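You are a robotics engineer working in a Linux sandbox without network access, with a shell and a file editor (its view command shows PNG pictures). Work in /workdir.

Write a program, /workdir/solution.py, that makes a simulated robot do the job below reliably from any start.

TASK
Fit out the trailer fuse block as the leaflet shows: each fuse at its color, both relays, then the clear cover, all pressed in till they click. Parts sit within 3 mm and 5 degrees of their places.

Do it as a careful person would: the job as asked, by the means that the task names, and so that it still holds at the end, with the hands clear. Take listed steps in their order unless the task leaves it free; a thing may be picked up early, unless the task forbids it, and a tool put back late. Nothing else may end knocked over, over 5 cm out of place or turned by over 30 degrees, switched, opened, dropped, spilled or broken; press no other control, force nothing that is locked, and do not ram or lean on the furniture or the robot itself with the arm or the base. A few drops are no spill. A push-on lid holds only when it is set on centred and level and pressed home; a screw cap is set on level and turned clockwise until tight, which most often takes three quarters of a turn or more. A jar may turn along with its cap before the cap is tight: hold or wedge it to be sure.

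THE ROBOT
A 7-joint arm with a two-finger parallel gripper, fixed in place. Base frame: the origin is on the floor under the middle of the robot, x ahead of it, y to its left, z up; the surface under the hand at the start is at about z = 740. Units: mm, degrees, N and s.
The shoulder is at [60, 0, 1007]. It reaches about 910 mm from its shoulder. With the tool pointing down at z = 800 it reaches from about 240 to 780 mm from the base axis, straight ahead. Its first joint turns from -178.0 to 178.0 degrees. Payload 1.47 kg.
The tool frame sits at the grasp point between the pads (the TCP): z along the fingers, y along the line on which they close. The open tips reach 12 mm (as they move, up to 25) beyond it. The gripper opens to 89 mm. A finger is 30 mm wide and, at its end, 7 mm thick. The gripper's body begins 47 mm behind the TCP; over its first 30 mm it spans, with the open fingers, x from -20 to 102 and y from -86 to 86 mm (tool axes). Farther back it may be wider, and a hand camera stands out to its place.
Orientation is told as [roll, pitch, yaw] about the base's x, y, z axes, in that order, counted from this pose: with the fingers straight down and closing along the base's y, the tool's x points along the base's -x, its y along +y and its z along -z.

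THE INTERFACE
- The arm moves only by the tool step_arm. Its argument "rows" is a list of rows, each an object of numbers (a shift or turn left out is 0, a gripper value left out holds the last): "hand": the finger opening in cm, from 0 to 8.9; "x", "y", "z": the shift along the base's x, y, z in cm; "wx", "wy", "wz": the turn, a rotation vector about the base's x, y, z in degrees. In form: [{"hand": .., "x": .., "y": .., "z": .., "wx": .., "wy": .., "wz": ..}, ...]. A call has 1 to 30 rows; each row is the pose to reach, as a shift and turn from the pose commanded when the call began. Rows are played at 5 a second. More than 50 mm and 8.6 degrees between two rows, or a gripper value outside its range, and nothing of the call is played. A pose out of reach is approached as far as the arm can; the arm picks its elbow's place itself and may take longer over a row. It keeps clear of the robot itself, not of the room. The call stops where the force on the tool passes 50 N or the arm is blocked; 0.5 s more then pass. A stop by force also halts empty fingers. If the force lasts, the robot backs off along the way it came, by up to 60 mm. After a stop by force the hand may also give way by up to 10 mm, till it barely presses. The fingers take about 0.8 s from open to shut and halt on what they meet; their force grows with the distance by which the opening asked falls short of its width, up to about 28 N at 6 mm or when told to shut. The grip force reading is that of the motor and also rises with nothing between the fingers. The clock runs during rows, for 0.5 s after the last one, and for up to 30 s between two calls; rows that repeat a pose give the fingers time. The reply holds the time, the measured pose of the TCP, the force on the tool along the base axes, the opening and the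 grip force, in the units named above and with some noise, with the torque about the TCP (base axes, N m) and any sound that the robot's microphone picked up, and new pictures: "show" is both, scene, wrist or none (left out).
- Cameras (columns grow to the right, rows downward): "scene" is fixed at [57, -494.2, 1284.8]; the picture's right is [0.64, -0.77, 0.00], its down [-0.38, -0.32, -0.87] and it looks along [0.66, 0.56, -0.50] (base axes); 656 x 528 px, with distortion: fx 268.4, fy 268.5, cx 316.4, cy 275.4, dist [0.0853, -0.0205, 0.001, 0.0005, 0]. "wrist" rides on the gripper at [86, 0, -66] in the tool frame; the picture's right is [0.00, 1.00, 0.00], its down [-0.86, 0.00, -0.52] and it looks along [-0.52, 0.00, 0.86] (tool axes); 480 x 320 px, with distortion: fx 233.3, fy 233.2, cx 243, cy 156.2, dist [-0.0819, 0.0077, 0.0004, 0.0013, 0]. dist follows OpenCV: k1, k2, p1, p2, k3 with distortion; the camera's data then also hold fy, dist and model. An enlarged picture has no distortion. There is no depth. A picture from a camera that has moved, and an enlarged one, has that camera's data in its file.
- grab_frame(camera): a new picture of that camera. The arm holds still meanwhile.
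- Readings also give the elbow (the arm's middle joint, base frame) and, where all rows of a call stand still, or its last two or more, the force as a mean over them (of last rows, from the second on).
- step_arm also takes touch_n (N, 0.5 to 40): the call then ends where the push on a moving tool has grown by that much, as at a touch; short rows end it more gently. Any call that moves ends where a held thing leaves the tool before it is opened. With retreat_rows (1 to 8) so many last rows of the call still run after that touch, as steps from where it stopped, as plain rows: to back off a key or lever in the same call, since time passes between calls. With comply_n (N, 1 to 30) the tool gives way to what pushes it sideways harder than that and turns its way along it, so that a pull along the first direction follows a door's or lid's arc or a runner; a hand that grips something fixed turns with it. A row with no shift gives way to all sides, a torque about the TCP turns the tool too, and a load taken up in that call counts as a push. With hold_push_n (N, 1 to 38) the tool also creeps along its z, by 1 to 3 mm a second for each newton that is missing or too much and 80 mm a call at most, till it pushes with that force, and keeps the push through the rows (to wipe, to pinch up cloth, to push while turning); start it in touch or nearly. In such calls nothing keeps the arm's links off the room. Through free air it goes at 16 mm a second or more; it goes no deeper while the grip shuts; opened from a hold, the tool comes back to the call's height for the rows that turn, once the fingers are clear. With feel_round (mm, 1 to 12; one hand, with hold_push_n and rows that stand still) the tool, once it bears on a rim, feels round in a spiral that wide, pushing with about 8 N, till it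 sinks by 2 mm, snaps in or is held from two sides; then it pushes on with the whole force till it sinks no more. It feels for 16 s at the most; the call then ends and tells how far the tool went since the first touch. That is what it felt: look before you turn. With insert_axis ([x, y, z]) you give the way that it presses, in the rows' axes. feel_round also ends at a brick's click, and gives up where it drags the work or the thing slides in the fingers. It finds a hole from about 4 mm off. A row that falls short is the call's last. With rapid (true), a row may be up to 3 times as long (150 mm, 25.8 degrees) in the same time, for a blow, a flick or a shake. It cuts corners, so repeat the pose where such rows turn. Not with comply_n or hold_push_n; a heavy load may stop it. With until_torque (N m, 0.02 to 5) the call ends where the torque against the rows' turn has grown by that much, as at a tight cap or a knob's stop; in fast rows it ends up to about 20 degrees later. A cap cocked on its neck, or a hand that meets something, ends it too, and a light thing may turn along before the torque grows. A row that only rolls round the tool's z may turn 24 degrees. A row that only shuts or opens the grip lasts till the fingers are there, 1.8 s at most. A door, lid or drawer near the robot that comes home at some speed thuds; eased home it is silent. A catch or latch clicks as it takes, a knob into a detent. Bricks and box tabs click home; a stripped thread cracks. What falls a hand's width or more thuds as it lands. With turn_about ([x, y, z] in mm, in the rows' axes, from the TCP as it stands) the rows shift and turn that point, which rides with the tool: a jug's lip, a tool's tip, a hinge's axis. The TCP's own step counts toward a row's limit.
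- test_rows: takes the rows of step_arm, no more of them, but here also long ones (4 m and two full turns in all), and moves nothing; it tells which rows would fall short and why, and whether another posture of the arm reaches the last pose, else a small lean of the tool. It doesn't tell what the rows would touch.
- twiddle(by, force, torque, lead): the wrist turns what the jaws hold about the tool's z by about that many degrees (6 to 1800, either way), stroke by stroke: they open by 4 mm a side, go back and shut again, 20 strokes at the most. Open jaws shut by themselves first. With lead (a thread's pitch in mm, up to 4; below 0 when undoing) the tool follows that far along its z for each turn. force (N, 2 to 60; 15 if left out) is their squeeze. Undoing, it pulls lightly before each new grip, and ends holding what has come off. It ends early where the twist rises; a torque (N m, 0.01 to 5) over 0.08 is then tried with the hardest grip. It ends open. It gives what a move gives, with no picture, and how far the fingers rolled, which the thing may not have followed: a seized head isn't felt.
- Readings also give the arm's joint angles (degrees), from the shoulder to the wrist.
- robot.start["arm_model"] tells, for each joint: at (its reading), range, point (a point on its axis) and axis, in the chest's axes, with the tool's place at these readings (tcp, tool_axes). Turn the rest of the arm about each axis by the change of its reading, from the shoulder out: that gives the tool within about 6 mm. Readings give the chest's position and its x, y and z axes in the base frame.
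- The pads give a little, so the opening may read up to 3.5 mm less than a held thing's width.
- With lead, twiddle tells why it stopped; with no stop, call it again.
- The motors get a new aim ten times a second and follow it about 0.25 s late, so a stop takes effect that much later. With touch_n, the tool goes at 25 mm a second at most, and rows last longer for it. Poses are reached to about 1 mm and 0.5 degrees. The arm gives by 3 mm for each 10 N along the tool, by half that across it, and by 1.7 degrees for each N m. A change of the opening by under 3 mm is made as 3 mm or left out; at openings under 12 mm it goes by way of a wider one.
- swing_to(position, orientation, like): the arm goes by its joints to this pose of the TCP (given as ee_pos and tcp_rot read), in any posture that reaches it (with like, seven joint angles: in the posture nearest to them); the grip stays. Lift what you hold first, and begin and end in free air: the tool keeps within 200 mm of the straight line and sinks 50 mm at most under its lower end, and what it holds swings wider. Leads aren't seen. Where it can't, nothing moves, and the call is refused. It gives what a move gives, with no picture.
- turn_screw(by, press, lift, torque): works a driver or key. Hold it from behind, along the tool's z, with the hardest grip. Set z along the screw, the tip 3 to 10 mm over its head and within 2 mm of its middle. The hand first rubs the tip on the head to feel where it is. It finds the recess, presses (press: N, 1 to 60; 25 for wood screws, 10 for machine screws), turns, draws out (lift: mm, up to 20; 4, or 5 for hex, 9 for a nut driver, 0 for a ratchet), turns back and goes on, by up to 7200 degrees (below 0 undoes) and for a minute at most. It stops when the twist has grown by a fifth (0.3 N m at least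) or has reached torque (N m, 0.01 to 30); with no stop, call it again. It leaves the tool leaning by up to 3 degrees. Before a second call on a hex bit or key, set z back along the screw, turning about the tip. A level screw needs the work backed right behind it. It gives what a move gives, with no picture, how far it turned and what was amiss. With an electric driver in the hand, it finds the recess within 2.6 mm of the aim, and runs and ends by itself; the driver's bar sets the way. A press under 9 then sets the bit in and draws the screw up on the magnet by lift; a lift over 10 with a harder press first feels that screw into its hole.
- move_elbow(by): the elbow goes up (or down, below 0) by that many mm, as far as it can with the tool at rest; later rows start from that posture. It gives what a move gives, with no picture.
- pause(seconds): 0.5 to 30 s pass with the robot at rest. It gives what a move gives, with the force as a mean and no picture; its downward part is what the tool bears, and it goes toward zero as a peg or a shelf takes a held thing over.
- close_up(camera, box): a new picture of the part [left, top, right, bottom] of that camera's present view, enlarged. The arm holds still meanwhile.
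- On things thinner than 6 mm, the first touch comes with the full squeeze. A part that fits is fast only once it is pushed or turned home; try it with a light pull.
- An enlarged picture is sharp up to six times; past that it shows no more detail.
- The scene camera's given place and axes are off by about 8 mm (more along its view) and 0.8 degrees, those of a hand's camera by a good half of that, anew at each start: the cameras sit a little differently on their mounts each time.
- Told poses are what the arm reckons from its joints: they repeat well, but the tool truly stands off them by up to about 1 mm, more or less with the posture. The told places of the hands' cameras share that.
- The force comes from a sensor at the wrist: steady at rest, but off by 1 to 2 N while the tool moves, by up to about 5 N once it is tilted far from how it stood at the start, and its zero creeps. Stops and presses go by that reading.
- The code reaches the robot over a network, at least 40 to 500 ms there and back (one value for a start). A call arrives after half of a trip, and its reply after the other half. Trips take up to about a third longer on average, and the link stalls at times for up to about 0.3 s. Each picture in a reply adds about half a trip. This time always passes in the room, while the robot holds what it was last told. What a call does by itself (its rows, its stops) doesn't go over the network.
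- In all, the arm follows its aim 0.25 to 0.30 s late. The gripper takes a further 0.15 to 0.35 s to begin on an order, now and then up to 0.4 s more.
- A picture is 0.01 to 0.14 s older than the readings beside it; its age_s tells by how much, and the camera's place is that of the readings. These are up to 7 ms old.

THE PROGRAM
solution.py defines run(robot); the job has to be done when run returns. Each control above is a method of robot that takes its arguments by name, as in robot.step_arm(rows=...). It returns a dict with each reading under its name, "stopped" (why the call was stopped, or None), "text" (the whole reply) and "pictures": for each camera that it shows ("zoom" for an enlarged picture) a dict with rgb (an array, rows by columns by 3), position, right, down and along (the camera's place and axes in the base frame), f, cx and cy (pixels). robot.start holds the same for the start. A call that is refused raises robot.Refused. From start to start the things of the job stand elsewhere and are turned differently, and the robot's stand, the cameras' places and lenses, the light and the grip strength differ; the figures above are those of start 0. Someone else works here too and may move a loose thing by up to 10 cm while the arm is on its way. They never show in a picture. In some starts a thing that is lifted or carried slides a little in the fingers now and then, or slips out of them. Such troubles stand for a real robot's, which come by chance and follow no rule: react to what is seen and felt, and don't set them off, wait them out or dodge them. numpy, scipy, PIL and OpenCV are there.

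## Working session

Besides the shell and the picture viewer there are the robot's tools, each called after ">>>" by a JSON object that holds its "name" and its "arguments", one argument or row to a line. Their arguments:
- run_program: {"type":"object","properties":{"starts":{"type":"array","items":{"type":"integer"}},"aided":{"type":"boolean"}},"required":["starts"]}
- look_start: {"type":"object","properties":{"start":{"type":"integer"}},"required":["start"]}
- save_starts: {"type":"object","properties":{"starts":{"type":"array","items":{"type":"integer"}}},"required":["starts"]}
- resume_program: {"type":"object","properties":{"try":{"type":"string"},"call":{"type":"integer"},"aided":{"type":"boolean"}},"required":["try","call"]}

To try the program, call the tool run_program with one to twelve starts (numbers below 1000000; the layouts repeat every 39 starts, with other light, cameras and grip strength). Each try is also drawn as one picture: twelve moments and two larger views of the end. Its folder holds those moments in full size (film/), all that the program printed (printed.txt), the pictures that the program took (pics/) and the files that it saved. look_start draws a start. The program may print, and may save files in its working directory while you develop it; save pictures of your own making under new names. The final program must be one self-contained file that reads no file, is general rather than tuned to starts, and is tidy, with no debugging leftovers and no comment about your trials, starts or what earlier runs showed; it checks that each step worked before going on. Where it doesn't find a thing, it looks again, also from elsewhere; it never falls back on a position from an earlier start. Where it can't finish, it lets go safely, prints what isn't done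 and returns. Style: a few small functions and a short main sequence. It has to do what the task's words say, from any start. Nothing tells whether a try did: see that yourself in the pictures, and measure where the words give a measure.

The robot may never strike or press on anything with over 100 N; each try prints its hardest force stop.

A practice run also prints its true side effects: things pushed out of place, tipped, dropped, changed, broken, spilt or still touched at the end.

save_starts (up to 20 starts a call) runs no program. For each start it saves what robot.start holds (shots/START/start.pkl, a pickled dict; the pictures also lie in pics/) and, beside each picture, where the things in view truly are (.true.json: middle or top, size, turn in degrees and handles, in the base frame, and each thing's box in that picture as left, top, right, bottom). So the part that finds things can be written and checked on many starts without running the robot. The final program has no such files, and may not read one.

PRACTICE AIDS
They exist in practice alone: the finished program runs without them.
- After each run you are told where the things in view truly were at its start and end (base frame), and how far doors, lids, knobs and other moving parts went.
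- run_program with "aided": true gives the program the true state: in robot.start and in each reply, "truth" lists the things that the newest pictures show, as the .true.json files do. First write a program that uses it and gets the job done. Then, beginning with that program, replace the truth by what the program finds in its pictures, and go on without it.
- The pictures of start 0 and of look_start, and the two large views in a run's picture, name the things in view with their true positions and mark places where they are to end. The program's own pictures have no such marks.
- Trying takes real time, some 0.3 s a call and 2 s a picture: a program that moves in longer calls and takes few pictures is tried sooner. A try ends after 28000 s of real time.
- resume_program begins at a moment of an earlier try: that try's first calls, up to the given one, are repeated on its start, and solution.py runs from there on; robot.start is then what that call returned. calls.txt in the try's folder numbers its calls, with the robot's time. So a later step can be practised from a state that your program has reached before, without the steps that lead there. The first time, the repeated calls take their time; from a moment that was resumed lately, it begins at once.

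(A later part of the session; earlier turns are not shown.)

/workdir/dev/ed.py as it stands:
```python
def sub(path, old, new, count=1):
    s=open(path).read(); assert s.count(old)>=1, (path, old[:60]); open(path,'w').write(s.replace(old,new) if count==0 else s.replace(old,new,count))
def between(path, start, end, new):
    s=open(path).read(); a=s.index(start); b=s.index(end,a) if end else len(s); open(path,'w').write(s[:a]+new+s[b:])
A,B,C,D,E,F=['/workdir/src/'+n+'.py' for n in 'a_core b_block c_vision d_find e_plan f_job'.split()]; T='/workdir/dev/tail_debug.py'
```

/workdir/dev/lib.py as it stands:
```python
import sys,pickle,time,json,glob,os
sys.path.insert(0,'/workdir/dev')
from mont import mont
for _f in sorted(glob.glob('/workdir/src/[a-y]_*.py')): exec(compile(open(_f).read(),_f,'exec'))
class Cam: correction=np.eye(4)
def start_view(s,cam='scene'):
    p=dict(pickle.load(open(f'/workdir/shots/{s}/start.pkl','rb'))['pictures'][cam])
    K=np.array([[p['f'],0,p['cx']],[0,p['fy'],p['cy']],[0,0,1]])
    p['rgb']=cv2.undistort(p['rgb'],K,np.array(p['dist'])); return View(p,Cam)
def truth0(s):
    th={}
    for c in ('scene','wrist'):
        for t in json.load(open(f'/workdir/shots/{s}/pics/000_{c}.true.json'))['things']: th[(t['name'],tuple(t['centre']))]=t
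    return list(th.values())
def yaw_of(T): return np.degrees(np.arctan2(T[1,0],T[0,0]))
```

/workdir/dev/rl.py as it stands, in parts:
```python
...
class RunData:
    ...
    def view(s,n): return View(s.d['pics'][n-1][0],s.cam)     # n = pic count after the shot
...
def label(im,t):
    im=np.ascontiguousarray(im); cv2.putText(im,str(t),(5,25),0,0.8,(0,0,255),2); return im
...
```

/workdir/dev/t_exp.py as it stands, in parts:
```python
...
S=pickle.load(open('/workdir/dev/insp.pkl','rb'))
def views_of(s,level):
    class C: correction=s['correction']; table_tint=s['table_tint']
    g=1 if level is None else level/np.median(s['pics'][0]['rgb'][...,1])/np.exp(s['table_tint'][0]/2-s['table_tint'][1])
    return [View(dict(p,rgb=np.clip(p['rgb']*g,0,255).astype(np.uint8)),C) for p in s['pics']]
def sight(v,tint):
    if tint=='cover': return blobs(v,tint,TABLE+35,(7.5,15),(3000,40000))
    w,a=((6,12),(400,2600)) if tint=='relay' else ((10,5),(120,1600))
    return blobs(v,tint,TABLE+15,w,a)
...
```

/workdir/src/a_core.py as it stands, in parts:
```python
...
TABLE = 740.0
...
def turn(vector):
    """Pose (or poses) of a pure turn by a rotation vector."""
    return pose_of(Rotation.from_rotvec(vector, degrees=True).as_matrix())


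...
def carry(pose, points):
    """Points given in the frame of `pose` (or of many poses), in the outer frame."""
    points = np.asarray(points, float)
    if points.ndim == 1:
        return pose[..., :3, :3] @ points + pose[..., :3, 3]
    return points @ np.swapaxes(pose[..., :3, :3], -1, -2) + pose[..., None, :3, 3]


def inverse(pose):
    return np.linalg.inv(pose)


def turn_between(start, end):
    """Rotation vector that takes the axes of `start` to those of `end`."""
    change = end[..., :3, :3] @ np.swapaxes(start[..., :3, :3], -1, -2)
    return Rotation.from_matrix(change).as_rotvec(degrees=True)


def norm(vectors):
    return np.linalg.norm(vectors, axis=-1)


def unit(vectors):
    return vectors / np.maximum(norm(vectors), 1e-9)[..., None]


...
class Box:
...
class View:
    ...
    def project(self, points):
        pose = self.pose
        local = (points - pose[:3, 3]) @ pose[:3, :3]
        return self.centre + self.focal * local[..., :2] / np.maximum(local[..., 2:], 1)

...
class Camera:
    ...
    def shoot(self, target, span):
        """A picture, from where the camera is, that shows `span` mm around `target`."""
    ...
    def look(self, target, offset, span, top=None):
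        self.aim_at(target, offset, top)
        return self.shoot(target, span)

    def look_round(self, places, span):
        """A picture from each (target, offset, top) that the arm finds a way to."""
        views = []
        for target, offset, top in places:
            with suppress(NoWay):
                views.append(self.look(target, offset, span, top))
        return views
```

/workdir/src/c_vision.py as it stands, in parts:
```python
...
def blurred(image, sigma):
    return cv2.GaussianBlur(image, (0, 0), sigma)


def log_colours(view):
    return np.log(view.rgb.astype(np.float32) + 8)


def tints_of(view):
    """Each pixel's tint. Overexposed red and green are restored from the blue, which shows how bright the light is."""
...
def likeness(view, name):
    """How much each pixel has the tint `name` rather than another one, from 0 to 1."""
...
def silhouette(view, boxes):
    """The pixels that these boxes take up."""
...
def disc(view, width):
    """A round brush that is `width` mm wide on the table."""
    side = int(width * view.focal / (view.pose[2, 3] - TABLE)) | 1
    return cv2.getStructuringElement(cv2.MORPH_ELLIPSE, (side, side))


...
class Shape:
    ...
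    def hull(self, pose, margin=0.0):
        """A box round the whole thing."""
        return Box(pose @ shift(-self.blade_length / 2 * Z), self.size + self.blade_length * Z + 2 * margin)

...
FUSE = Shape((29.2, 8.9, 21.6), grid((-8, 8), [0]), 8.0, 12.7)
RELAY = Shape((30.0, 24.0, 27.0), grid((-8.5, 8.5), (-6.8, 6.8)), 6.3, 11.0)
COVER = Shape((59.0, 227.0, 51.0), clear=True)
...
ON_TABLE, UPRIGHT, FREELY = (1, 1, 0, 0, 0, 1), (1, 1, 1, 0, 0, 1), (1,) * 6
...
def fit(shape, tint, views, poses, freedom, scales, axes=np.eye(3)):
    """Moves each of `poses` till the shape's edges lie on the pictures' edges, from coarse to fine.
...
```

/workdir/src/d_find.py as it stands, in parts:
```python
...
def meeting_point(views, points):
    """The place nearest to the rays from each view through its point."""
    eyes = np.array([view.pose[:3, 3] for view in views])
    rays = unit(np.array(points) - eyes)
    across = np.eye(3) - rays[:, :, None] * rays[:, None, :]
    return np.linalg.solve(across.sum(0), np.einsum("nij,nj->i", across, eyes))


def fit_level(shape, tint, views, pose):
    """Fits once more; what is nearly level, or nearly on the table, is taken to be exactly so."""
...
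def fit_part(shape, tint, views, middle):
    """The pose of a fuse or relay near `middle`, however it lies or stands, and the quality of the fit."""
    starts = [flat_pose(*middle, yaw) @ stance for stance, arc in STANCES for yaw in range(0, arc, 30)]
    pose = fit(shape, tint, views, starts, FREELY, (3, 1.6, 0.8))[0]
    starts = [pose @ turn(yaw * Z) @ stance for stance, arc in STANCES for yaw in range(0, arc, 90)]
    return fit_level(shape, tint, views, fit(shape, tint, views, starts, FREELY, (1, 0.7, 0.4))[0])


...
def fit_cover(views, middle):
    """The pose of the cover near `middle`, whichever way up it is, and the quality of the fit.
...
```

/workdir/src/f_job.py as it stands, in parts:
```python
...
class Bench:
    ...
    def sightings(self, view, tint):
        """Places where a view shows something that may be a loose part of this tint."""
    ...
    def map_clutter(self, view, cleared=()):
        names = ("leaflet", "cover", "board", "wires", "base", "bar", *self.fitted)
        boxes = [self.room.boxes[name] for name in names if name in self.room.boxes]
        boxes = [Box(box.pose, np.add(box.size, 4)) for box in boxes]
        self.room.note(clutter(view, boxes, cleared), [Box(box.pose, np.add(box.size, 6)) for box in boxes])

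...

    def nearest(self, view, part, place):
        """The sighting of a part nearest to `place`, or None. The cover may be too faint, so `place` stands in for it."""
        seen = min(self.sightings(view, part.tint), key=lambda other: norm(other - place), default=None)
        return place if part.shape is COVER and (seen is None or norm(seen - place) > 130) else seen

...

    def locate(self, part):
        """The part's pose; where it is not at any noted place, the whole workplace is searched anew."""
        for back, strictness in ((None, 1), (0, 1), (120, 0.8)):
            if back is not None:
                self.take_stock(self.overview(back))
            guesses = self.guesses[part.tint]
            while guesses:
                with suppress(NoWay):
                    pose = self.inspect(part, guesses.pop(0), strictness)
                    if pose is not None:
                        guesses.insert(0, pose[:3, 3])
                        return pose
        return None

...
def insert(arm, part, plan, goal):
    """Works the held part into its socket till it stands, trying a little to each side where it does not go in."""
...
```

```bash
cd /workdir && cat > /tmp/v.py <<'E'
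import sys; sys.path.insert(0,'/workdir/dev')
from t_exp import *
ims=[]; seen=set()
for level in (255,285):
  k=0
  for s in S:
    if s['tint']!='orange' or (s['run'],level) in seen: continue
    v=views_of(s,level)[0]; p=s['pose'][:3,3]; b=sight(v,'orange'); d=[norm((x-p)[:2]) for x in b]
    loc=[carry(inverse(s['block']),x) for x,k_ in zip(b,d) if k_>=25]; f=sum(not(abs(x)<80 and abs(y)<140) and x<150 for x,y,_ in loc)
    miss=not(d and min(d)<25)
    if (miss or f>1) and k<4:
        k+=1; seen.add((s['run'],level)); im=v.rgb[:,:,::-1].copy(); l=np.dstack([(likeness(v,'orange')*255).astype(np.uint8)]*3)
        cv2.circle(l,tuple(v.project(p).astype(int).tolist()),25,(0,0,255),1)
        ims.append(cv2.resize(np.vstack([label(im,f'{level} {s["run"]} {miss}'),l]),None,fx=.75,fy=.75))
while len(ims)<8: ims.append(ims[0]*0)
cv2.imwrite('/workdir/pics/m.png',np.vstack([np.hstack(ims[:4]),np.hstack(ims[4:8])]))
E
python /tmp/v.py
```

```text
(no output)
```

View /workdir/pics/m.png

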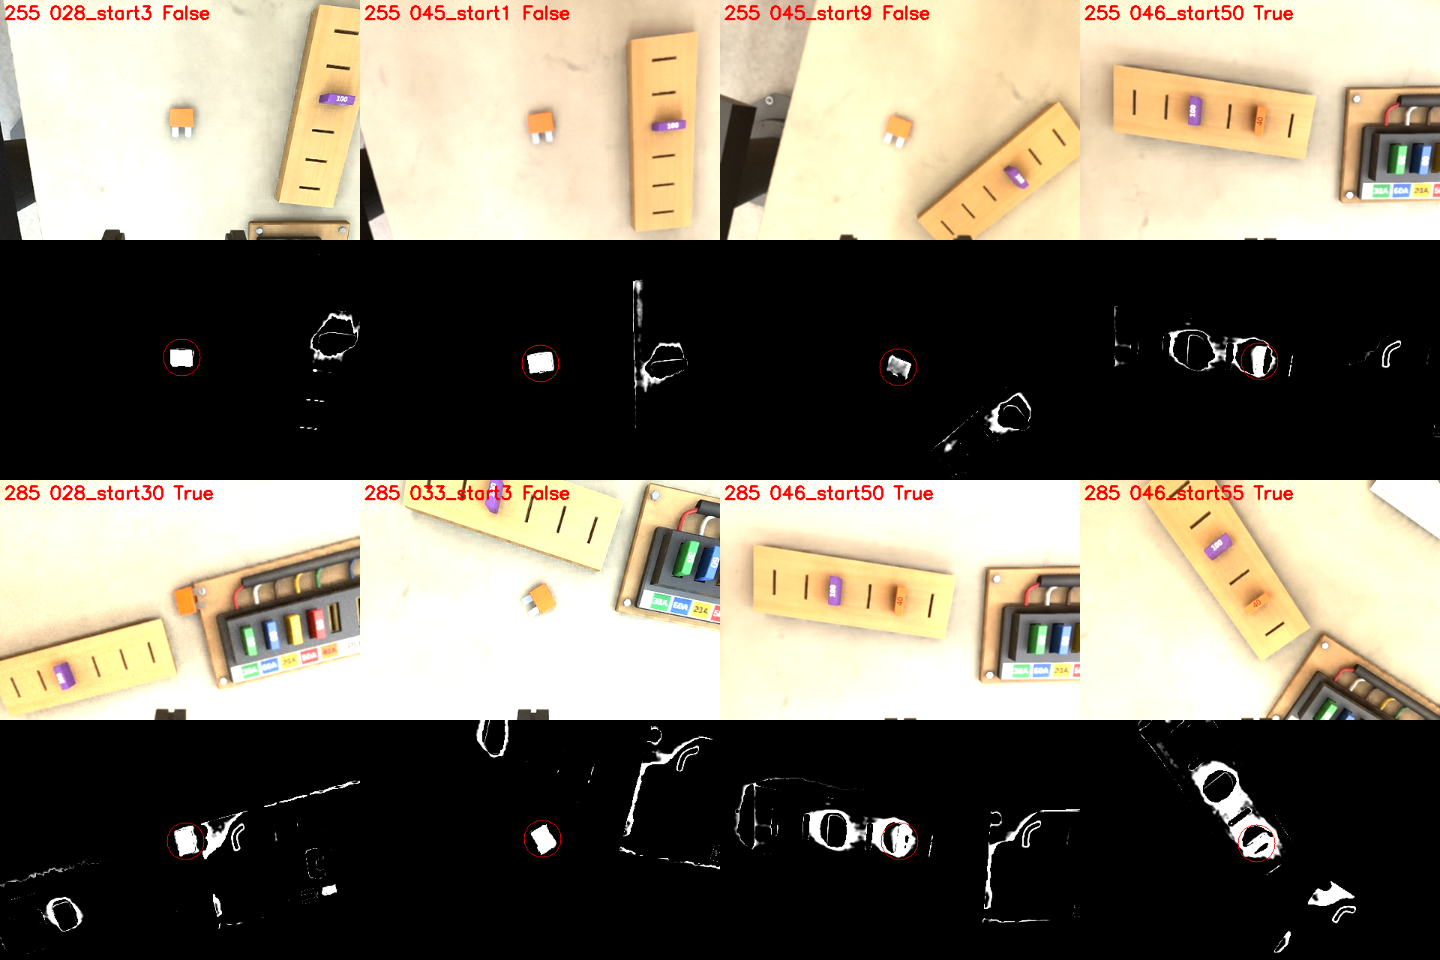

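```bash
cd /workdir && python - <<'E'
import sys; sys.path.insert(0,'/workdir/dev')
from ed import *
between(C,'def tints_of(view):','def likeness','''def tints_of(view):
    """Each pixel's tint. Overexposed red and green are restored from the blue, which shows how bright the light is."""
    red, green, blue = np.moveaxis(blurred(log_colours(view), 1.2), -1, 0)
    warmth, greenness = view.camera.table_tint
    around = cv2.medianBlur(view.rgb[..., 2].copy(), min(len(disc(view, 70)), 201))
    light = np.maximum(blue, np.log(around + 8.0))
    red = np.where(red > np.log(256), np.maximum(red, light + warmth + 0.33 * (light - blue)), red)
    green = np.where(green > np.log(256), np.maximum(green, light + warmth / 2 + greenness + 0.15 * (light - blue)), green)
    return np.stack([red - blue - warmth, green - (red + blue) / 2 - greenness], -1)


''')
E
python dev/t_exp.py; python /tmp/v.py; cat > /tmp/w.py <<'E'
import sys; sys.path.insert(0,'/workdir/dev')
from t_exp import *
r=RunData('046_start67')
for n in (60,74,84): print(n,[b.round().tolist() for b in sight(r.view(n),'orange')])
t=time.time(); tints_of(r.view(60)); tints_of(r.view(62)); print(time.time()-t)
for level in (None,255,285):
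    st={}
    for s in S[::2]:
        if s['tint']=='cover': continue
        shape=RELAY if s['tint']=='relay' else FUSE; vs=views_of(s,level)[1:]
        f=lambda t: max(likeness(v,t)[silhouette(v,[Box(s['pose'],shape.size)])].mean() for v in vs)
        st.setdefault(s['tint'],[]).append((f(s['tint']),f('orange') if s['tint']!='orange' else f('yellow')))
    print(level,{k:(np.sort(np.array(a)[:,0])[:3].round(2).tolist(),np.array(a)[:,1].max().round(2)) for k,a in st.items()})
E
python /tmp/w.py
```

```text
None n,missed,false,confused {'green': [35, 0, 0, 0], 'yellow': [38, 0, 0, 0], 'red': [34, 0, np.int64(2), 2], 'orange': [24, 0, 0, 0], 'relay': [27, 0, np.int64(19), 0], 'blue': [31, 0, 0, 0], 'cover': [20, 0, 0, 0]}
255 n,missed,false,confused {'green': [35, 0, 0, 0], 'yellow': [38, 0, np.int64(5), 0], 'red': [34, 0, np.int64(3), 2], 'orange': [24, 0, 0, 0], 'relay': [27, 0, np.int64(18), 0], 'blue': [31, 0, 0, 0], 'cover': [20, 1, np.int64(2), 0]}
285 n,missed,false,confused {'green': [35, 0, 0, 0], 'yellow': [38, 2, np.int64(5), 0], 'red': [34, 0, np.int64(3), 2], 'orange': [24, 2, 0, 1], 'relay': [27, 3, np.int64(15), 0], 'blue': [31, 0, 0, 0], 'cover': [20, 1, np.int64(2), 0]}
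315 n,missed,false,confused {'green': [35, 0, 0, 0], 'yellow': [38, 3, np.int64(6), 11], 'red': [34, 0, np.int64(3), 11], 'orange': [24, 2, np.int64(0), 1], 'relay': [27, 22, np.int64(8), 0], 'blue': [31, 0, 0, 0], 'cover': [20, 1, np.int64(1), 0]}
60 [[360.0, -260.0, 755.0], [495.0, -281.0, 755.0], [566.0, -271.0, 755.0], [585.0, -202.0, 755.0]]
74 [[491.0, -285.0, 755.0], [363.0, -261.0, 755.0]]
84 [[494.0, -289.0, 755.0], [361.0, -262.0, 755.0]]
0.012821674346923828
None {'green': ([0.949999988079071, 0.949999988079071, 0.949999988079071], np.float32(0.0)), 'yellow': ([0.9200000166893005, 0.9300000071525574, 0.9399999976158142], np.float32(0.03)), 'red': ([0.8399999737739563, 0.8500000238418579, 0.8899999856948853], np.float32(0.21)), 'orange': ([0.949999988079071, 0.9599999785423279, 0.9700000286102295], np.float32(0.0)), 'relay': ([0.8999999761581421, 0.8999999761581421, 0.9100000262260437], np.float32(0.0)), 'blue': ([0.8600000143051147, 0.8600000143051147, 0.9200000166893005], np.float32(0.0))}
255 {'green': ([0.949999988079071, 0.949999988079071, 0.949999988079071], np.float32(0.0)), 'yellow': ([0.8999999761581421, 0.9100000262260437, 0.9200000166893005], np.float32(0.11)), 'red': ([0.8299999833106995, 0.8299999833106995, 0.8999999761581421], np.float32(0.23)), 'orange': ([0.6299999952316284, 0.8999999761581421, 0.9300000071525574], np.float32(0.18)), 'relay': ([0.5899999737739563, 0.6000000238418579, 0.6200000047683716], np.float32(0.0)), 'blue': ([0.8600000143051147, 0.8600000143051147, 0.9200000166893005], np.float32(0.0))}
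285 {'green': ([0.949999988079071, 0.949999988079071, 0.949999988079071], np.float32(0.0)), 'yellow': ([0.9100000262260437, 0.9200000166893005, 0.9300000071525574], np.float32(0.17)), 'red': ([0.8199999928474426, 0.8199999928474426, 0.8899999856948853], np.float32(0.23)), 'orange': ([0.5799999833106995, 0.5799999833106995, 0.8899999856948853], np.float32(0.51)), 'relay': ([0.1599999964237213, 0.20999999344348907, 0.25], np.float32(0.0)), 'blue': ([0.8500000238418579, 0.8500000238418579, 0.9200000166893005], np.float32(0.03))}
```

```bash
cd /workdir && python - <<'E'
import sys; sys.path.insert(0,'/workdir/dev')
from ed import *
between(F,'    def nearest(self','    def locate','''    def nearest(self, view, tint, place):
        """The sighting nearest to `place`; where there is none near by, as glare may hide it, `place` itself."""
        near = [seen for seen in self.sightings(view, tint) if norm(seen - place) < 130]
        return min(near, key=lambda seen: norm(seen - place), default=place)

    def inspect(self, part, guess, strictness):
        """Looks at a place from three sides; returns the pose of the part there, or None."""
        span, height = (290, 370) if part.shape is COVER else (90, 330)
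        for _ in range(3):
            wide = self.camera.look(guess, height * Z, 1000)
            guess, aimed = self.nearest(wide, part.tint, guess), guess
            if norm((guess - aimed)[:2]) < 35:
                break
        outward = unit((guess - self.arm.chain.shoulder) * [1, 1, 0])
        views = [self.camera.shoot(guess, span)]
        views += self.camera.look_round([(guess, side * np.cross(Z, outward) - 50 * outward + (height - 80) * Z, None)
                                         for side in (125, -125)], span)
        if part.shape is COVER:
            pose, quality = fit_cover(views, guess)
            self.room.boxes.pop("cover", None)
        else:
            middle = meeting_point(views, [self.nearest(view, part.tint, guess) for view in views]) if views[1:] else guess
            pose, quality = fit_part(part.shape, part.tint, views, middle - (0.35 * part.shape.size[1]) * Z)
        if quality < strictness * {FUSE: 0.5, RELAY: 0.33, COVER: 0.4}[part.shape]:
            return None
        self.map_clutter(wide, [part.shape.hull(pose, 2)])
        return pose

''')
sub(D,'''    return fit_level(shape, tint, views, fit(shape, tint, views, starts, FREELY, (1, 0.7, 0.4))[0])
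''','''    pose, quality = fit_level(shape, tint, views, fit(shape, tint, views, starts, FREELY, (1, 0.7, 0.4))[0])
    shares = [cv2.mean(likeness(view, tint), np.uint8(silhouette(view, [Box(pose, shape.size)])))[0] for view in views]
    return pose, quality * (max(shares) > 0.35)
''')
sub(D,'however it lies or stands, and the quality of the fit."""','however it lies, and the fit\'s quality: zero in a wrong colour."""')
E
cat > dev/t_insp.py <<'E'
import sys; sys.path.insert(0,'/workdir/dev')
from t_exp import *
level=int(sys.argv[1]) or None; res={}
for s in S[int(sys.argv[2])::int(sys.argv[3])]:
    vs=views_of(s,level); tint=s['tint']; P=s['pose']; g=np.r_[P[:2,3],TABLE+15]
    def near(v,p): return min([x for x in sight(v,tint) if norm(x-p)<60],key=lambda x:norm(x-p),default=p)
    g=near(vs[0],g); views=vs[1:]
    shape={'relay':RELAY,'cover':COVER}.get(tint,FUSE)
    if shape is COVER: p,q=fit_cover(views,g)
    else: p,q=fit_part(shape,tint,views,meeting_point(views,[near(v,g) for v in views])-0.35*shape.size[1]*Z)
    e=norm((p-P)[:3,3]); a=min(norm(turn_between(inverse(P)@p,turn(y*Z))) for y in (0,180))
    res.setdefault(tint,[]).append(q)
    if e>2 or a>4 or q<{FUSE:.5,RELAY:.33,COVER:.4}[shape]: print(level,s['run'],tint,'err %.1f %.0f q %.2f (was %.2f)'%(e,a,q,s['q']))
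print(level,{k:(len(a),round(float(min(a)),2),round(float(np.median(a)),2)) for k,a in res.items()})
E
(python dev/t_insp.py 260 0 3 > /tmp/a.txt 2>&1 &  python dev/t_insp.py 285 1 3 > /tmp/b.txt 2>&1; wait); cat /tmp/a.txt /tmp/b.txt
```

```text
260 022_start7 red err 2.2 7 q 0.64 (was 0.62)
260 {'green': (22, 0.6, 0.78), 'yellow': (26, 0.58, 0.75), 'red': (23, 0.62, 0.79), 'orange': (13, 0.64, 0.76), 'relay': (19, 0.44, 0.55), 'cover': (17, 0.45, 0.54), 'blue': (20, 0.57, 0.73)}
285 022_start6 relay err 6.4 90 q 0.00 (was 0.57)
285 022_start7 orange err 3.8 21 q 0.50 (was 0.54)
285 022_start8 cover err 4.2 90 q 0.39 (was 0.54)
285 028_start23 yellow err 13.7 21 q 0.43 (was 0.87)
285 028_start30 orange err 0.4 5 q 0.71 (was 0.75)
285 028_start30 relay err 0.2 0 q 0.00 (was 0.70)
285 045_start2 blue err 0.2 1 q 0.49 (was 0.55)
285 046_start44 relay err 0.2 0 q 0.00 (was 0.56)
285 046_start62 cover err 4.9 0 q 0.45 (was 0.52)
285 {'blue': (24, 0.49, 0.73), 'yellow': (24, 0.43, 0.73), 'red': (24, 0.6, 0.78), 'orange': (13, 0.5, 0.71), 'relay': (20, 0.0, 0.49), 'cover': (16, 0.39, 0.49), 'green': (18, 0.61, 0.75)}
```

```bash
cd /workdir && grep -n "REFUSED" runs/046_start51/log.txt runs/046_start53/log.txt | cut -c1-260; echo; grep -v "^    \." runs/046_start51/log.txt | sed -n '/SNAP red/,/SNAP orange/p' | cut -c1-250; echo; grep -v "^    \." runs/046_start53/log.txt | sed -n '/SNAP orange/,/SNAP relay 1/p' | grep -v "^plan_tr\|^fit"| cut -c1-200; echo; grep -v "^    \." runs/046_start62/log.txt | sed -n '/SNAP cover/,$p' | grep -v "^fit"| cut -c1-220
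```

```text
runs/046_start51/log.txt:336:REFUSED swing_to [-87.0, 18.0, 81.0, 163.0, 110.0, 52.0, 72.0] it found no way there; nothing moved
runs/046_start51/log.txt:338:REFUSED swing_to [-78.0, 12.0, 72.0, 161.0, 112.0, 55.0, 90.0] it found no way there; nothing moved
runs/046_start51/log.txt:340:REFUSED swing_to [-82.0, 17.0, 83.0, 161.0, 128.0, 48.0, 94.0] it found no way there; nothing moved
runs/046_start53/log.txt:162:REFUSED swing_to [-83.0, -15.0, 47.0, 176.0, -51.0, -24.0, -49.0] it found no way there; nothing moved

SNAP red fuse time 550.4
fit_part -> (P([401.5, 139.1, 744.5] r[-47, -96, 96]), 0.70) [pic 46 call 301 cpu 1.7]
inspect red fuse [403.8, 141.0, 755.0] 1 -> P([401.5, 139.1, 744.5] r[-47, -96, 96]) [pic 46 call 301 cpu 2.1]
plan_transfer -> T(grasp [-0.0, -9.2, -0.4] z[-0.0, 0.53, -0.85] w29 o41 goal P([579.7, -68.6, 797.0] r[0, 0, 0]) q[-102, 41, 94, 165, 162, 20, 140] q[-17, 26, -5, 101, 34, 71, 51]) [pic 46 call 301 cpu 0.4]
REFUSED swing_to [-87.0, 18.0, 81.0, 163.0, 110.0, 52.0, 72.0] it found no way there; nothing moved
REFUSED swing_to [-78.0, 12.0, 72.0, 161.0, 112.0, 55.0, 90.0] it found no way there; nothing moved
REFUSED swing_to [-82.0, 17.0, 83.0, 161.0, 128.0, 48.0, 94.0] it found no way there; nothing moved
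pick_up !! no free way found
fit_part -> (P([400.8, 138.8, 744.5] r[83, -40, -40]), 0.69) [pic 50 call 326 cpu 1.5]
inspect red fuse [401.5, 139.1, 744.5] 1 -> P([400.8, 138.8, 744.5] r[83, -40, -40]) [pic 50 call 326 cpu 2.0]
plan_transfer -> None [pic 50 call 326 cpu 0.3]
plan_transfer -> T(grasp [-0.0, 10.1, -2.2] z[0.0, -0.41, -0.91] w29 o41 goal P([579.7, -68.6, 797.0] r[0, 0, -180]) q[-23, 23, 4, 132, 61, 75, -155] q[-11, 23, -8, 104, 29, 65, 56]) [pic 50 call 326 cpu 0.3]
plan_transfer -> T(grasp [0.0, -1.7, 0.3] z[0.0, -1.0, 0.03] w29 o41 goal P([449.3, 91.2, 744.4] r[90, 0, 0]) q[23, -3, 0, 147, -1, 38, -15] q[15, 1, -1, 142, -3, 37, -74]) [pic 50 call 326 cpu 0.7]
plan_transfer -> T(grasp [-0.0, 10.1, -2.2] z[0.0, -0.41, -0.91] w29 o41 goal P([579.7, -68.6, 797.0] r[0, 0, -180]) q[-23, 23, 4, 132, 61, 75, -155] q[-11, 23, -8, 104, 29, 65, 56]) [pic 50 call 326 cpu 0.3]
plan_lay_out red fuse P([400.8, 138.8, 744.5] r[83, -40, -40]) -> T(grasp [0.0, -1.7, 0.3] z[0.0, -1.0, 0.03] w29 o41 goal P([449.3, 91.2, 744.4] r[90, 0, 0]) q[23, -3, 0, 147, -1, 38, -15] q[15, 1, -1, 142, -3, 37, -74]) [pic 50 call 326 cpu 1.4]
check_place red fuse P([400.8, 138.8, 744.5] r[83, -40, -40]) -> P([401.1, 138.6, 744.5] r[83, -41, -41]) [pic 51 call 330 cpu 0.1]
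touch_down P([401.5, 138.9, 767.7] r[170, 58, -3]) 0 3 -> -0.49 [pic 51 call 333 cpu 0.0]
pick_up -> P([0.0, 0.0, 22.9] r[-68, -68, 70]) [pic 51 call 334 cpu 0.1]
touch_down P([449.2, 92.0, 767.3] r[126, 126, -2]) 10 3 -> 0.30 [pic 51 call 338 cpu 0.0]
fit_part -> (P([449.8, 92.6, 744.5] r[0, 127, -127]), 0.74) [pic 55 call 354 cpu 1.5]
inspect red fuse [449.7, 92.0, 765.0] 1 -> P([449.8, 92.6, 744.5] r[0, 127, -127]) [pic 55 call 354 cpu 1.9]
plan_transfer -> T(grasp [0.0, -10.1, -2.2] z[0.0, 0.41, -0.91] w29 o41 goal P([579.7, -68.6, 797.0] r[0, 0, 0]) q[-23, 23, 4, 132, 61, 75, -155] q[-11, 23, -8, 104, 29, 65, 56]) [pic 55 call 354 cpu 0.3]
check_place red fuse P([449.8, 92.6, 744.5] r[0, 127, -127]) -> P([450.5, 92.7, 744.5] r[0, -127, 127]) [pic 56 call 358 cpu 0.1]
touch_down P([450.5, 72.1, 764.7] r[-87, -86, -56]) 4.18 3 -> -0.65 [pic 56 call 361 cpu 0.0]
pick_up -> P([-10.2, 0.0, 26.7] r[114, -114, -24]) [pic 56 call 363 cpu 0.1]
touch_down P([579.7, -88.8, 817.3] r[-114, 114, 24]) 0 4 -> 2.87 [pic 56 call 372 cpu 0.0]
insert red fuse T(grasp [0.0, -10.1, -2.2] z[0.0, 0.41, -0.91] w29 o41 goal P([579.7, -68.6, 797.0] r[0, 0, 0]) q[-23, 23, 4, 132, 61, 75, -155] q[-11, 23, -8, 104, 29, 65, 56]) P([579.7, -88.8, 817.3] r[-114, 114, 24]) -> None [pic 56 call 375 cpu 0
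touch_down P([579.7, -68.6, 827.1] r[180, 0, 0]) 5 3 -> 4.40 [pic 56 call 381 cpu 0.0]
press_home red fuse -> None [pic 56 call 385 cpu 0.0]
install red fuse -> True [pic 56 call 385 cpu 10.0]
SNAP orange fuse time 745.7

SNAP orange fuse time 563.5
inspect orange fuse [610.6, 55.0, 755.0] 1 -> P([610.4, 52.5, 744.5] r[66, 74, 74]) [pic 51 call 369 cpu 1.9]
plan_lay_out orange fuse P([610.4, 52.5, 744.5] r[66, 74, 74]) -> T(grasp [0.0, -1.7, -0.3] z[-0.0, -1.0, -0.03] w29 o41 goal P([359.3, -259.1, 744.4] r[0, -127, -127]) q[5, 27, 0, 105, 0, 50, -1] q[-
check_place orange fuse P([610.4, 52.5, 744.5] r[66, 74, 74]) -> P([609.7, 52.5, 744.5] r[66, 74, 74]) [pic 52 call 373 cpu 0.1]
touch_down P([610.3, 52.6, 767.7] r[180, 10, -3]) 0 3 -> -0.49 [pic 52 call 376 cpu 0.0]
pick_up -> P([-0.2, 0.0, 22.9] r[-71, 71, -68]) [pic 52 call 377 cpu 0.1]
touch_down P([359.3, -258.1, 767.3] r[126, 126, -2]) 10 3 -> 25.20 [pic 52 call 384 cpu 0.0]
inspect orange fuse [359.0, -259.1, 765.0] 1 -> P([367.8, -247.8, 744.5] r[18, 118, 118]) [pic 56 call 400 cpu 1.9]
check_place orange fuse P([367.8, -247.8, 744.5] r[18, 118, 118]) -> P([367.4, -248.8, 744.5] r[18, 118, 118]) [pic 57 call 410 cpu 0.1]
touch_down P([373.7, -229.2, 764.7] r[71, -96, 46]) 4.18 3 -> -0.65 [pic 57 call 413 cpu 0.0]
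pick_up -> P([-9.7, 0.0, 27.1] r[-114, -114, 24]) [pic 57 call 415 cpu 0.4]
touch_down P([529.3, -163.1, 817.8] r[-114, 114, 24]) 0 4 -> 4.59 [pic 57 call 425 cpu 0.0]
insert orange fuse T(grasp [0.0, 10.1, -2.2] z[-0.0, -0.41, -0.91] w29 o41 goal P([529.3, -143.3, 797.0] r[0, 0, -180]) q[43, 27, -49, 141, -56, 56, 149] q[-34, 20, 6, 108, 21, 65, 51]) P([529.3, -163
touch_down P([529.3, -143.3, 827.1] r[180, 0, 0]) 5 3 -> 4.70 [pic 57 call 434 cpu 0.0]
press_home orange fuse -> None [pic 57 call 439 cpu 0.0]
install orange fuse -> True [pic 57 call 439 cpu 6.9]
SNAP relay 1 time 699.9

SNAP cover time 1027.0
inspect cover [728.0, -353.0, 765.5] 1 -> P([728.5, -352.6, 765.5] r[0, 0, 167]) [pic 71 call 558 cpu 3.9]
plan_transfer -> None [pic 71 call 558 cpu 0.1]
plan_transfer -> T(grasp [0.0, 0.4, -6.5] z[-0.0, 0.03, -1.0] w59 o71 goal P([579.5, -38.6, 792.0] r[0, 0, -180]) q[37, 0, -1, 140, -2, 41, -52] q[-3, 16, -1, 114, -2, 50, -92]) [pic 71 call 558 cpu 2.0]
plan_transfer -> T(grasp [-2.4, 0.4, -11.2] z[-0.21, 0.03, -0.98] w59 o79 goal P([389.1, 231.2, 765.5] r[0, 0, -180]) q[-28, 60, 0, 51, 1, 57, -106] q[42, -4, -4, 149, -20, 28, -35]) [pic 71 call 558 cpu 2.5]
plan_transfer -> T(grasp [0.0, 0.4, -6.5] z[-0.0, 0.03, -1.0] w59 o71 goal P([579.5, -38.6, 792.0] r[0, 0, -180]) q[37, 0, -1, 140, -2, 41, -52] q[-3, 16, -1, 114, -2, 50, -92]) [pic 71 call 558 cpu 2.0]
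plan_lay_out cover P([728.5, -352.6, 765.5] r[0, 0, 167]) -> T(grasp [-2.4, 0.4, -11.2] z[-0.21, 0.03, -0.98] w59 o79 goal P([389.1, 231.2, 765.5] r[0, 0, -180]) q[-28, 60, 0, 51, 1, 57, -106] q[42, -4, -4, 149, -20, 28,
touch_down P([725.8, -351.5, 778.7] r[132, 106, 9]) 0 3 -> 0.30 [pic 71 call 564 cpu 0.0]
pick_up -> P([-0.2, 0.0, 14.1] r[-122, 122, 15]) [pic 71 call 565 cpu 0.0]
inspect cover [389.2, 230.8, 765.0] 1 -> P([422.3, 208.4, 765.5] r[0, 0, 0]) [pic 76 call 591 cpu 3.5]
plan_transfer -> T(grasp [0.0, 0.4, -6.5] z[0.0, 0.03, -1.0] w59 o71 goal P([579.5, -38.6, 792.0] r[0, 0, 0]) q[29, 1, 1, 139, 3, 39, -63] q[-6, 16, 1, 113, 2, 50, -97]) [pic 76 call 591 cpu 1.8]
touch_down P([422.3, 208.0, 784.0] r[-126, -126, -2]) 0 3 -> 0.19 [pic 76 call 600 cpu 0.0]
pick_up -> P([-0.3, 0.0, 18.9] r[126, 126, 2]) [pic 76 call 601 cpu 0.3]
touch_down P([579.5, -38.9, 810.9] r[-126, -126, -2]) 0 4 -> 20.70 [pic 76 call 608 cpu 0.0]
touch_down P([579.5, -35.9, 810.9] r[-126, -126, -2]) 0 4 -> 20.70 [pic 76 call 611 cpu 0.0]
touch_down P([579.5, -41.9, 810.9] r[-126, -126, -2]) 0 4 -> 20.70 [pic 76 call 614 cpu 0.0]
touch_down P([579.5, -32.9, 810.9] r[-126, -126, -2]) 0 4 -> 20.70 [pic 76 call 617 cpu 0.0]
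touch_down P([579.5, -44.9, 810.9] r[-126, -126, -2]) 0 4 -> 20.80 [pic 76 call 620 cpu 0.0]
insert !! it does not go in
touch_down P([409.4, 201.0, 784.4] r[-75, -162, -1]) 10 3 -> 23.30 [pic 76 call 629 cpu 0.0]
put_down cover P([422.3, 208.4, 765.5] r[0, 0, 0]) P([-0.3, 0.0, 18.9] r[126, 126, 2]) -> 23.30 [pic 76 call 629 cpu 0.5]
inspect cover [409.9, 200.4, 765.0] 1 -> P([410.2, 199.9, 765.5] r[0, 0, 40]) [pic 80 call 648 cpu 3.9]
plan_transfer -> T(grasp [0.0, 0.4, -6.5] z[0.0, 0.03, -1.0] w59 o71 goal P([579.5, -38.6, 792.0] r[0, 0, 0]) q[28, 0, 1, 141, 3, 40, -103] q[-6, 16, 1, 113, 2, 50, -97]) [pic 80 call 648 cpu 1.9]
touch_down P([410.5, 199.5, 784.0] r[-75, -161, -1]) 0 3 -> 0.49 [pic 80 call 657 cpu 0.0]
pick_up -> P([0.2, 0.0, 19.2] r[126, 126, 2]) [pic 80 call 658 cpu 0.4]
touch_down P([579.5, -39.5, 811.2] r[-126, -126, -2]) 0 4 -> 0.00 [pic 80 call 666 cpu 0.0]
insert cover T(grasp [0.0, 0.4, -6.5] z[0.0, 0.03, -1.0] w59 o71 goal P([579.5, -38.6, 792.0] r[0, 0, 0]) q[28, 0, 1, 141, 3, 40, -103] q[-6, 16, 1, 113, 2, 50, -97]) P([579.5, -39.5, 811.2] r[-126, -126, -2]) -> None [p
touch_down P([579.5, -38.6, 839.8] r[180, 0, 0]) 5 3 -> -0.80 [pic 80 call 678 cpu 0.0]
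press_home cover -> None [pic 80 call 681 cpu 0.4]
install cover -> True [pic 80 call 681 cpu 24.5]
```

```bash
cd /workdir && python - <<'E'
import sys; sys.path.insert(0,'/workdir/dev')
from ed import *
sub(D,'quality * (max(shares) > 0.35)','quality * (max(shares) > (0.35 if shape is FUSE else 0.1))')
E
grep -E "^    \. (37[7-9]|38[0-9]) " runs/046_start53/log.txt | cut -c1-250; grep -v "^    \." runs/046_start71/log.txt | grep -B4 -A3 "!!" | cut -c1-170;  grep -v "^    \." runs/046_start52/log.txt | grep -B4 -A3 "!!" | cut -c1-170; grep -h "^press_home" -B1 runs/046*/log.txt | grep -v "^press\|^--" | wc -l; grep -h "stopped" runs/046*/log.txt | grep -v "changed by as much\|left the tool" | cut -c1-230
```

```text
    . 377 step_  593.0 [610.7, 52.6, 767.3] [0.2, -2.0, -173.6] F [-0.2, 0.2, 0.2] w 28.9 [6, 33, 0, 106, 0, 43, -1] 
    . 378 step_ {'touch_n': 30} 596.0 [609.7, 52.9, 822.8] [0.2, -2.0, -173.6] F [-0.1, 0.0, 0.0] w 28.9 [6, 27, 0, 105, 0, 50, -1] 
    . 379 swing  597.6 [560.9, -19.4, 875.5] [-7.3, -0.6, -166.1] F [0.1, 0.1, -0.1] w 28.9 [-10, 14, 6, 115, 7, 54, -22] 
    . 380 swing  598.9 [521.8, -65.1, 910.0] [-9.5, 6.3, -155.3] F [-0.3, 0.1, 0.1] w 28.9 [-17, 4, 4, 123, 14, 55, -46] 
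    . 381 swing  600.1 [498.6, -105.2, 914.5] [-5.7, 10.9, -142.9] F [-0.1, 0.3, 0.2] w 28.9 [-20, -1, 1, 128, 15, 53, -66] 
    . 382 swing  601.5 [448.7, -182.2, 881.8] [1.9, 7.5, -120.2] F [0.1, 0.0, 0.2] w 28.9 [-24, -2, -4, 135, 10, 45, -95] 
    . 383 swing  602.9 [358.6, -258.5, 821.6] [0.3, -2.1, -89.9] F [0.0, 0.2, 0.2] w 28.9 [-30, 0, -11, 145, -3, 34, -128] 
    . 384 step_ {'touch_n': 6} 604.6 [358.9, -258.1, 792.5] [0.3, -2.0, -90.1] F [0.0, 0.1, 0.2] w 0.0 [-30, 4, -10, 146, -1, 28, -129] ['stopped in row 6: the held thing left the tool; the commanded pose is now the measured one']
    . 385 step_  606.1 [358.9, -258.0, 792.6] [0.3, -2.1, -90.0] F [-0.2, 0.1, 0.4] w 0.0 [-30, 4, -10, 146, -1, 28, -129] 
    . 386 step_  608.5 [358.5, -258.0, 900.6] [0.3, -2.1, -90.0] F [-0.5, 0.2, 0.5] w 0.0 [-29, -10, -11, 140, -4, 49, -127] 
    . 387 swing  610.0 [302.0, -289.7, 1007.2] [0.1, 16.0, -151.0] F [0.2, 0.0, 0.3] w 0.0 [-58, -20, -1, 132, 17, 69, -94] 
    . 388 step_  611.0 [302.1, -289.6, 1006.6] [0.0, 15.9, -150.8] F [0.0, -0.1, 0.1] w 0.0 [-58, -20, -1, 132, 17, 69, -94] 
inspect green fuse [737.0, 2.7, 755.0] 1 -> P([737.6, -0.0, 744.5] r[89, -14, -14]) [pic 17 call 63 cpu 2.2]
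plan_transfer -> T(grasp [0.0, 9.2, -0.4] z[-0.0, -0.53, -0.85] w29 o41 goal P([630.2, -97.7, 797.0] r[0, 0, 0]) q[-19, 53, 1, 75, 63, 70, -124] q[-2, 28, 6, 99, -40, 62,
check_place green fuse P([737.6, -0.0, 744.5] r[89, -14, -14]) -> P([737.6, 0.1, 744.5] r[89, -14, -14]) [pic 18 call 67 cpu 0.1]
touch_down P([731.4, -19.8, 766.9] r[-108, -79, -60]) 4.29 3 -> 1.23 [pic 18 call 70 cpu 0.0]
pick_up !! the fingers stand 0 mm apart
fit_part -> (P([765.6, 57.0, 744.5] r[89, -16, -16]), 0.84) [pic 23 call 90 cpu 1.6]
inspect green fuse [737.6, -0.0, 744.5] 1 -> P([765.6, 57.0, 744.5] r[89, -16, -16]) [pic 23 call 90 cpu 2.2]
plan_transfer -> T(grasp [-0.0, 9.7, -1.3] z[-0.0, -0.47, -0.88] w29 o41 goal P([630.2, -97.7, 797.0] r[0, 0, 0]) q[-14, 55, 2, 75, 70, 65, -124] q[-4, 27, 7, 100, -37, 6
plan_transfer -> T(grasp [-0.0, 9.7, -1.3] z[0.0, -0.47, -0.88] w29 o41 goal P([529.8, 2.6, 797.0] r[0, 0, 180]) q[66, 43, -12, 93, -24, 98, 153] q[-7, 12, -7, 120, 34, 6
plan_lay_out green fuse P([465.9, 105.4, 744.5] r[90, -3, -3]) -> T(grasp [0.0, -1.7, -0.3] z[-0.0, -1.0, -0.03] w29 o41 goal P([379.9, 240.9, 744.4] r[0, 127, 127]) q[15
check_place green fuse P([465.9, 105.4, 744.5] r[90, -3, -3]) -> P([465.8, 105.6, 744.5] r[90, -2, -2]) [pic 17 call 67 cpu 0.1]
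touch_down P([465.7, 105.0, 767.7] r[-123, 129, 2]) 0 3 -> -0.49 [pic 17 call 70 cpu 0.0]
pick_up !! the fingers stand 0 mm apart
fit_part -> (P([433.1, 163.6, 744.5] r[-4, -125, 125]), 0.79) [pic 22 call 87 cpu 1.6]
inspect green fuse [465.9, 105.4, 744.5] 1 -> P([433.1, 163.6, 744.5] r[-4, -125, 125]) [pic 22 call 87 cpu 2.2]
plan_transfer -> None [pic 22 call 87 cpu 0.1]
92
    . 244 step_ {'hold_push_n': 28, 'comply_n': 1.5, 'insert_axis': [0, 0, -1]} 440.9 [528.4, -170.3, 826.9] [0.4, 0.5, 180.0] F [-1.1, 0.1, 1.4] w 0.0 [-20, 16, 0, 122, 0, 42, -20] ['heard: snap', 'stopped in row 7: the force on 
    . 445 step_ {'hold_push_n': 22, 'comply_n': 1.5, 'insert_axis': [0, 0, -1]} 817.5 [529.2, -242.2, 826.9] [0.5, 0.8, -179.9] F [0.0, 0.4, -0.1] w 0.0 [-27, 21, -1, 115, 0, 44, -28] ['heard: snap', 'stopped in row 9: the force o
    . 124 step_ {'hold_push_n': 28, 'comply_n': 1.5, 'insert_axis': [0, 0, -1]} 230.6 [578.6, 3.6, 827.5] [0.3, 0.6, -180.0] F [0.2, -0.3, 0.1] w 0.0 [2, 19, -1, 117, 0, 43, 0] ['heard: snap', 'stopped in row 6: the force on the t
    . 323 step_ {'hold_push_n': 22, 'comply_n': 1.5, 'insert_axis': [0, 0, -1]} 584.9 [528.7, -45.8, 827.1] [-0.1, 0.6, -179.9] F [-1.1, 0.1, 0.2] w 0.0 [-6, 12, 0, 128, 0, 40, -6] ['heard: snap', 'stopped in row 10: the force on 
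    . 453 step_ {'hold_push_n': 22, 'comply_n': 1.5, 'insert_axis': [0, 0, -1]} 828.5 [529.6, -93.5, 827.1] [0.0, 0.6, 179.9] F [-1.7, -0.2, 0.4] w 0.0 [-10, 13, -1, 126, 0, 40, -12] ['heard: snap', 'stopped in row 5: the force on
    . 195 step_ {'hold_push_n': 28, 'comply_n': 1.5, 'insert_axis': [0, 0, -1]} 299.6 [528.4, -71.4, 827.0] [0.2, 0.2, -180.0] F [-0.9, 0.0, 1.0] w 0.0 [-10, 12, 1, 127, -1, 41, -8] ['heard: snap', 'stopped in row 10: the force on
    . 277 step_ {'hold_push_n': 28, 'comply_n': 1.5, 'insert_axis': [0, 0, -1]} 415.4 [476.9, 483.6, 826.9] [-0.1, 0.6, -135.1] F [0.1, -0.5, -0.4] w 0.0 [48, 41, 1, 82, -1, 56, 5] ['heard: snap', 'stopped in row 4: the force on t
    . 441 step_ {'hold_push_n': 28, 'comply_n': 1.5, 'insert_axis': [0, 0, -1]} 841.5 [577.9, -43.6, 826.6] [-0.2, 0.4, -179.9] F [-1.3, -0.3, 2.0] w 0.0 [-4, 20, -1, 116, 1, 44, -6] ['heard: snap', 'stopped in row 4: the force on
    . 135 step_ {'hold_push_n': 34, 'comply_n': 1.5, 'insert_axis': [0, 0, -1]} 211.1 [528.8, 101.3, 827.0] [-0.3, 0.2, 180.0] F [0.5, 0.2, 0.5] w 0.0 [13, 13, -1, 126, 1, 41, 12] ['heard: snap', 'stopped in row 5: the force on th
    . 472 step_ {'hold_push_n': 34, 'comply_n': 1.5, 'insert_axis': [0, 0, -1]} 823.0 [527.7, -75.3, 832.8] [0.2, 1.0, 179.9] F [0.2, -0.1, 0.3] w 0.0 [-9, 11, -1, 127, 0, 40, -9] ['heard: snap', 'stopped in row 10: the force on t
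    . 169 step_ {'hold_push_n': 34, 'comply_n': 1.5, 'insert_axis': [0, 0, -1]} 311.9 [630.0, -121.7, 826.7] [0.2, 0.8, -179.9] F [0.3, 0.8, 1.0] w 0.0 [-12, 30, 0, 100, 0, 49, -12] ['heard: snap', 'stopped in row 3: the force on 
```

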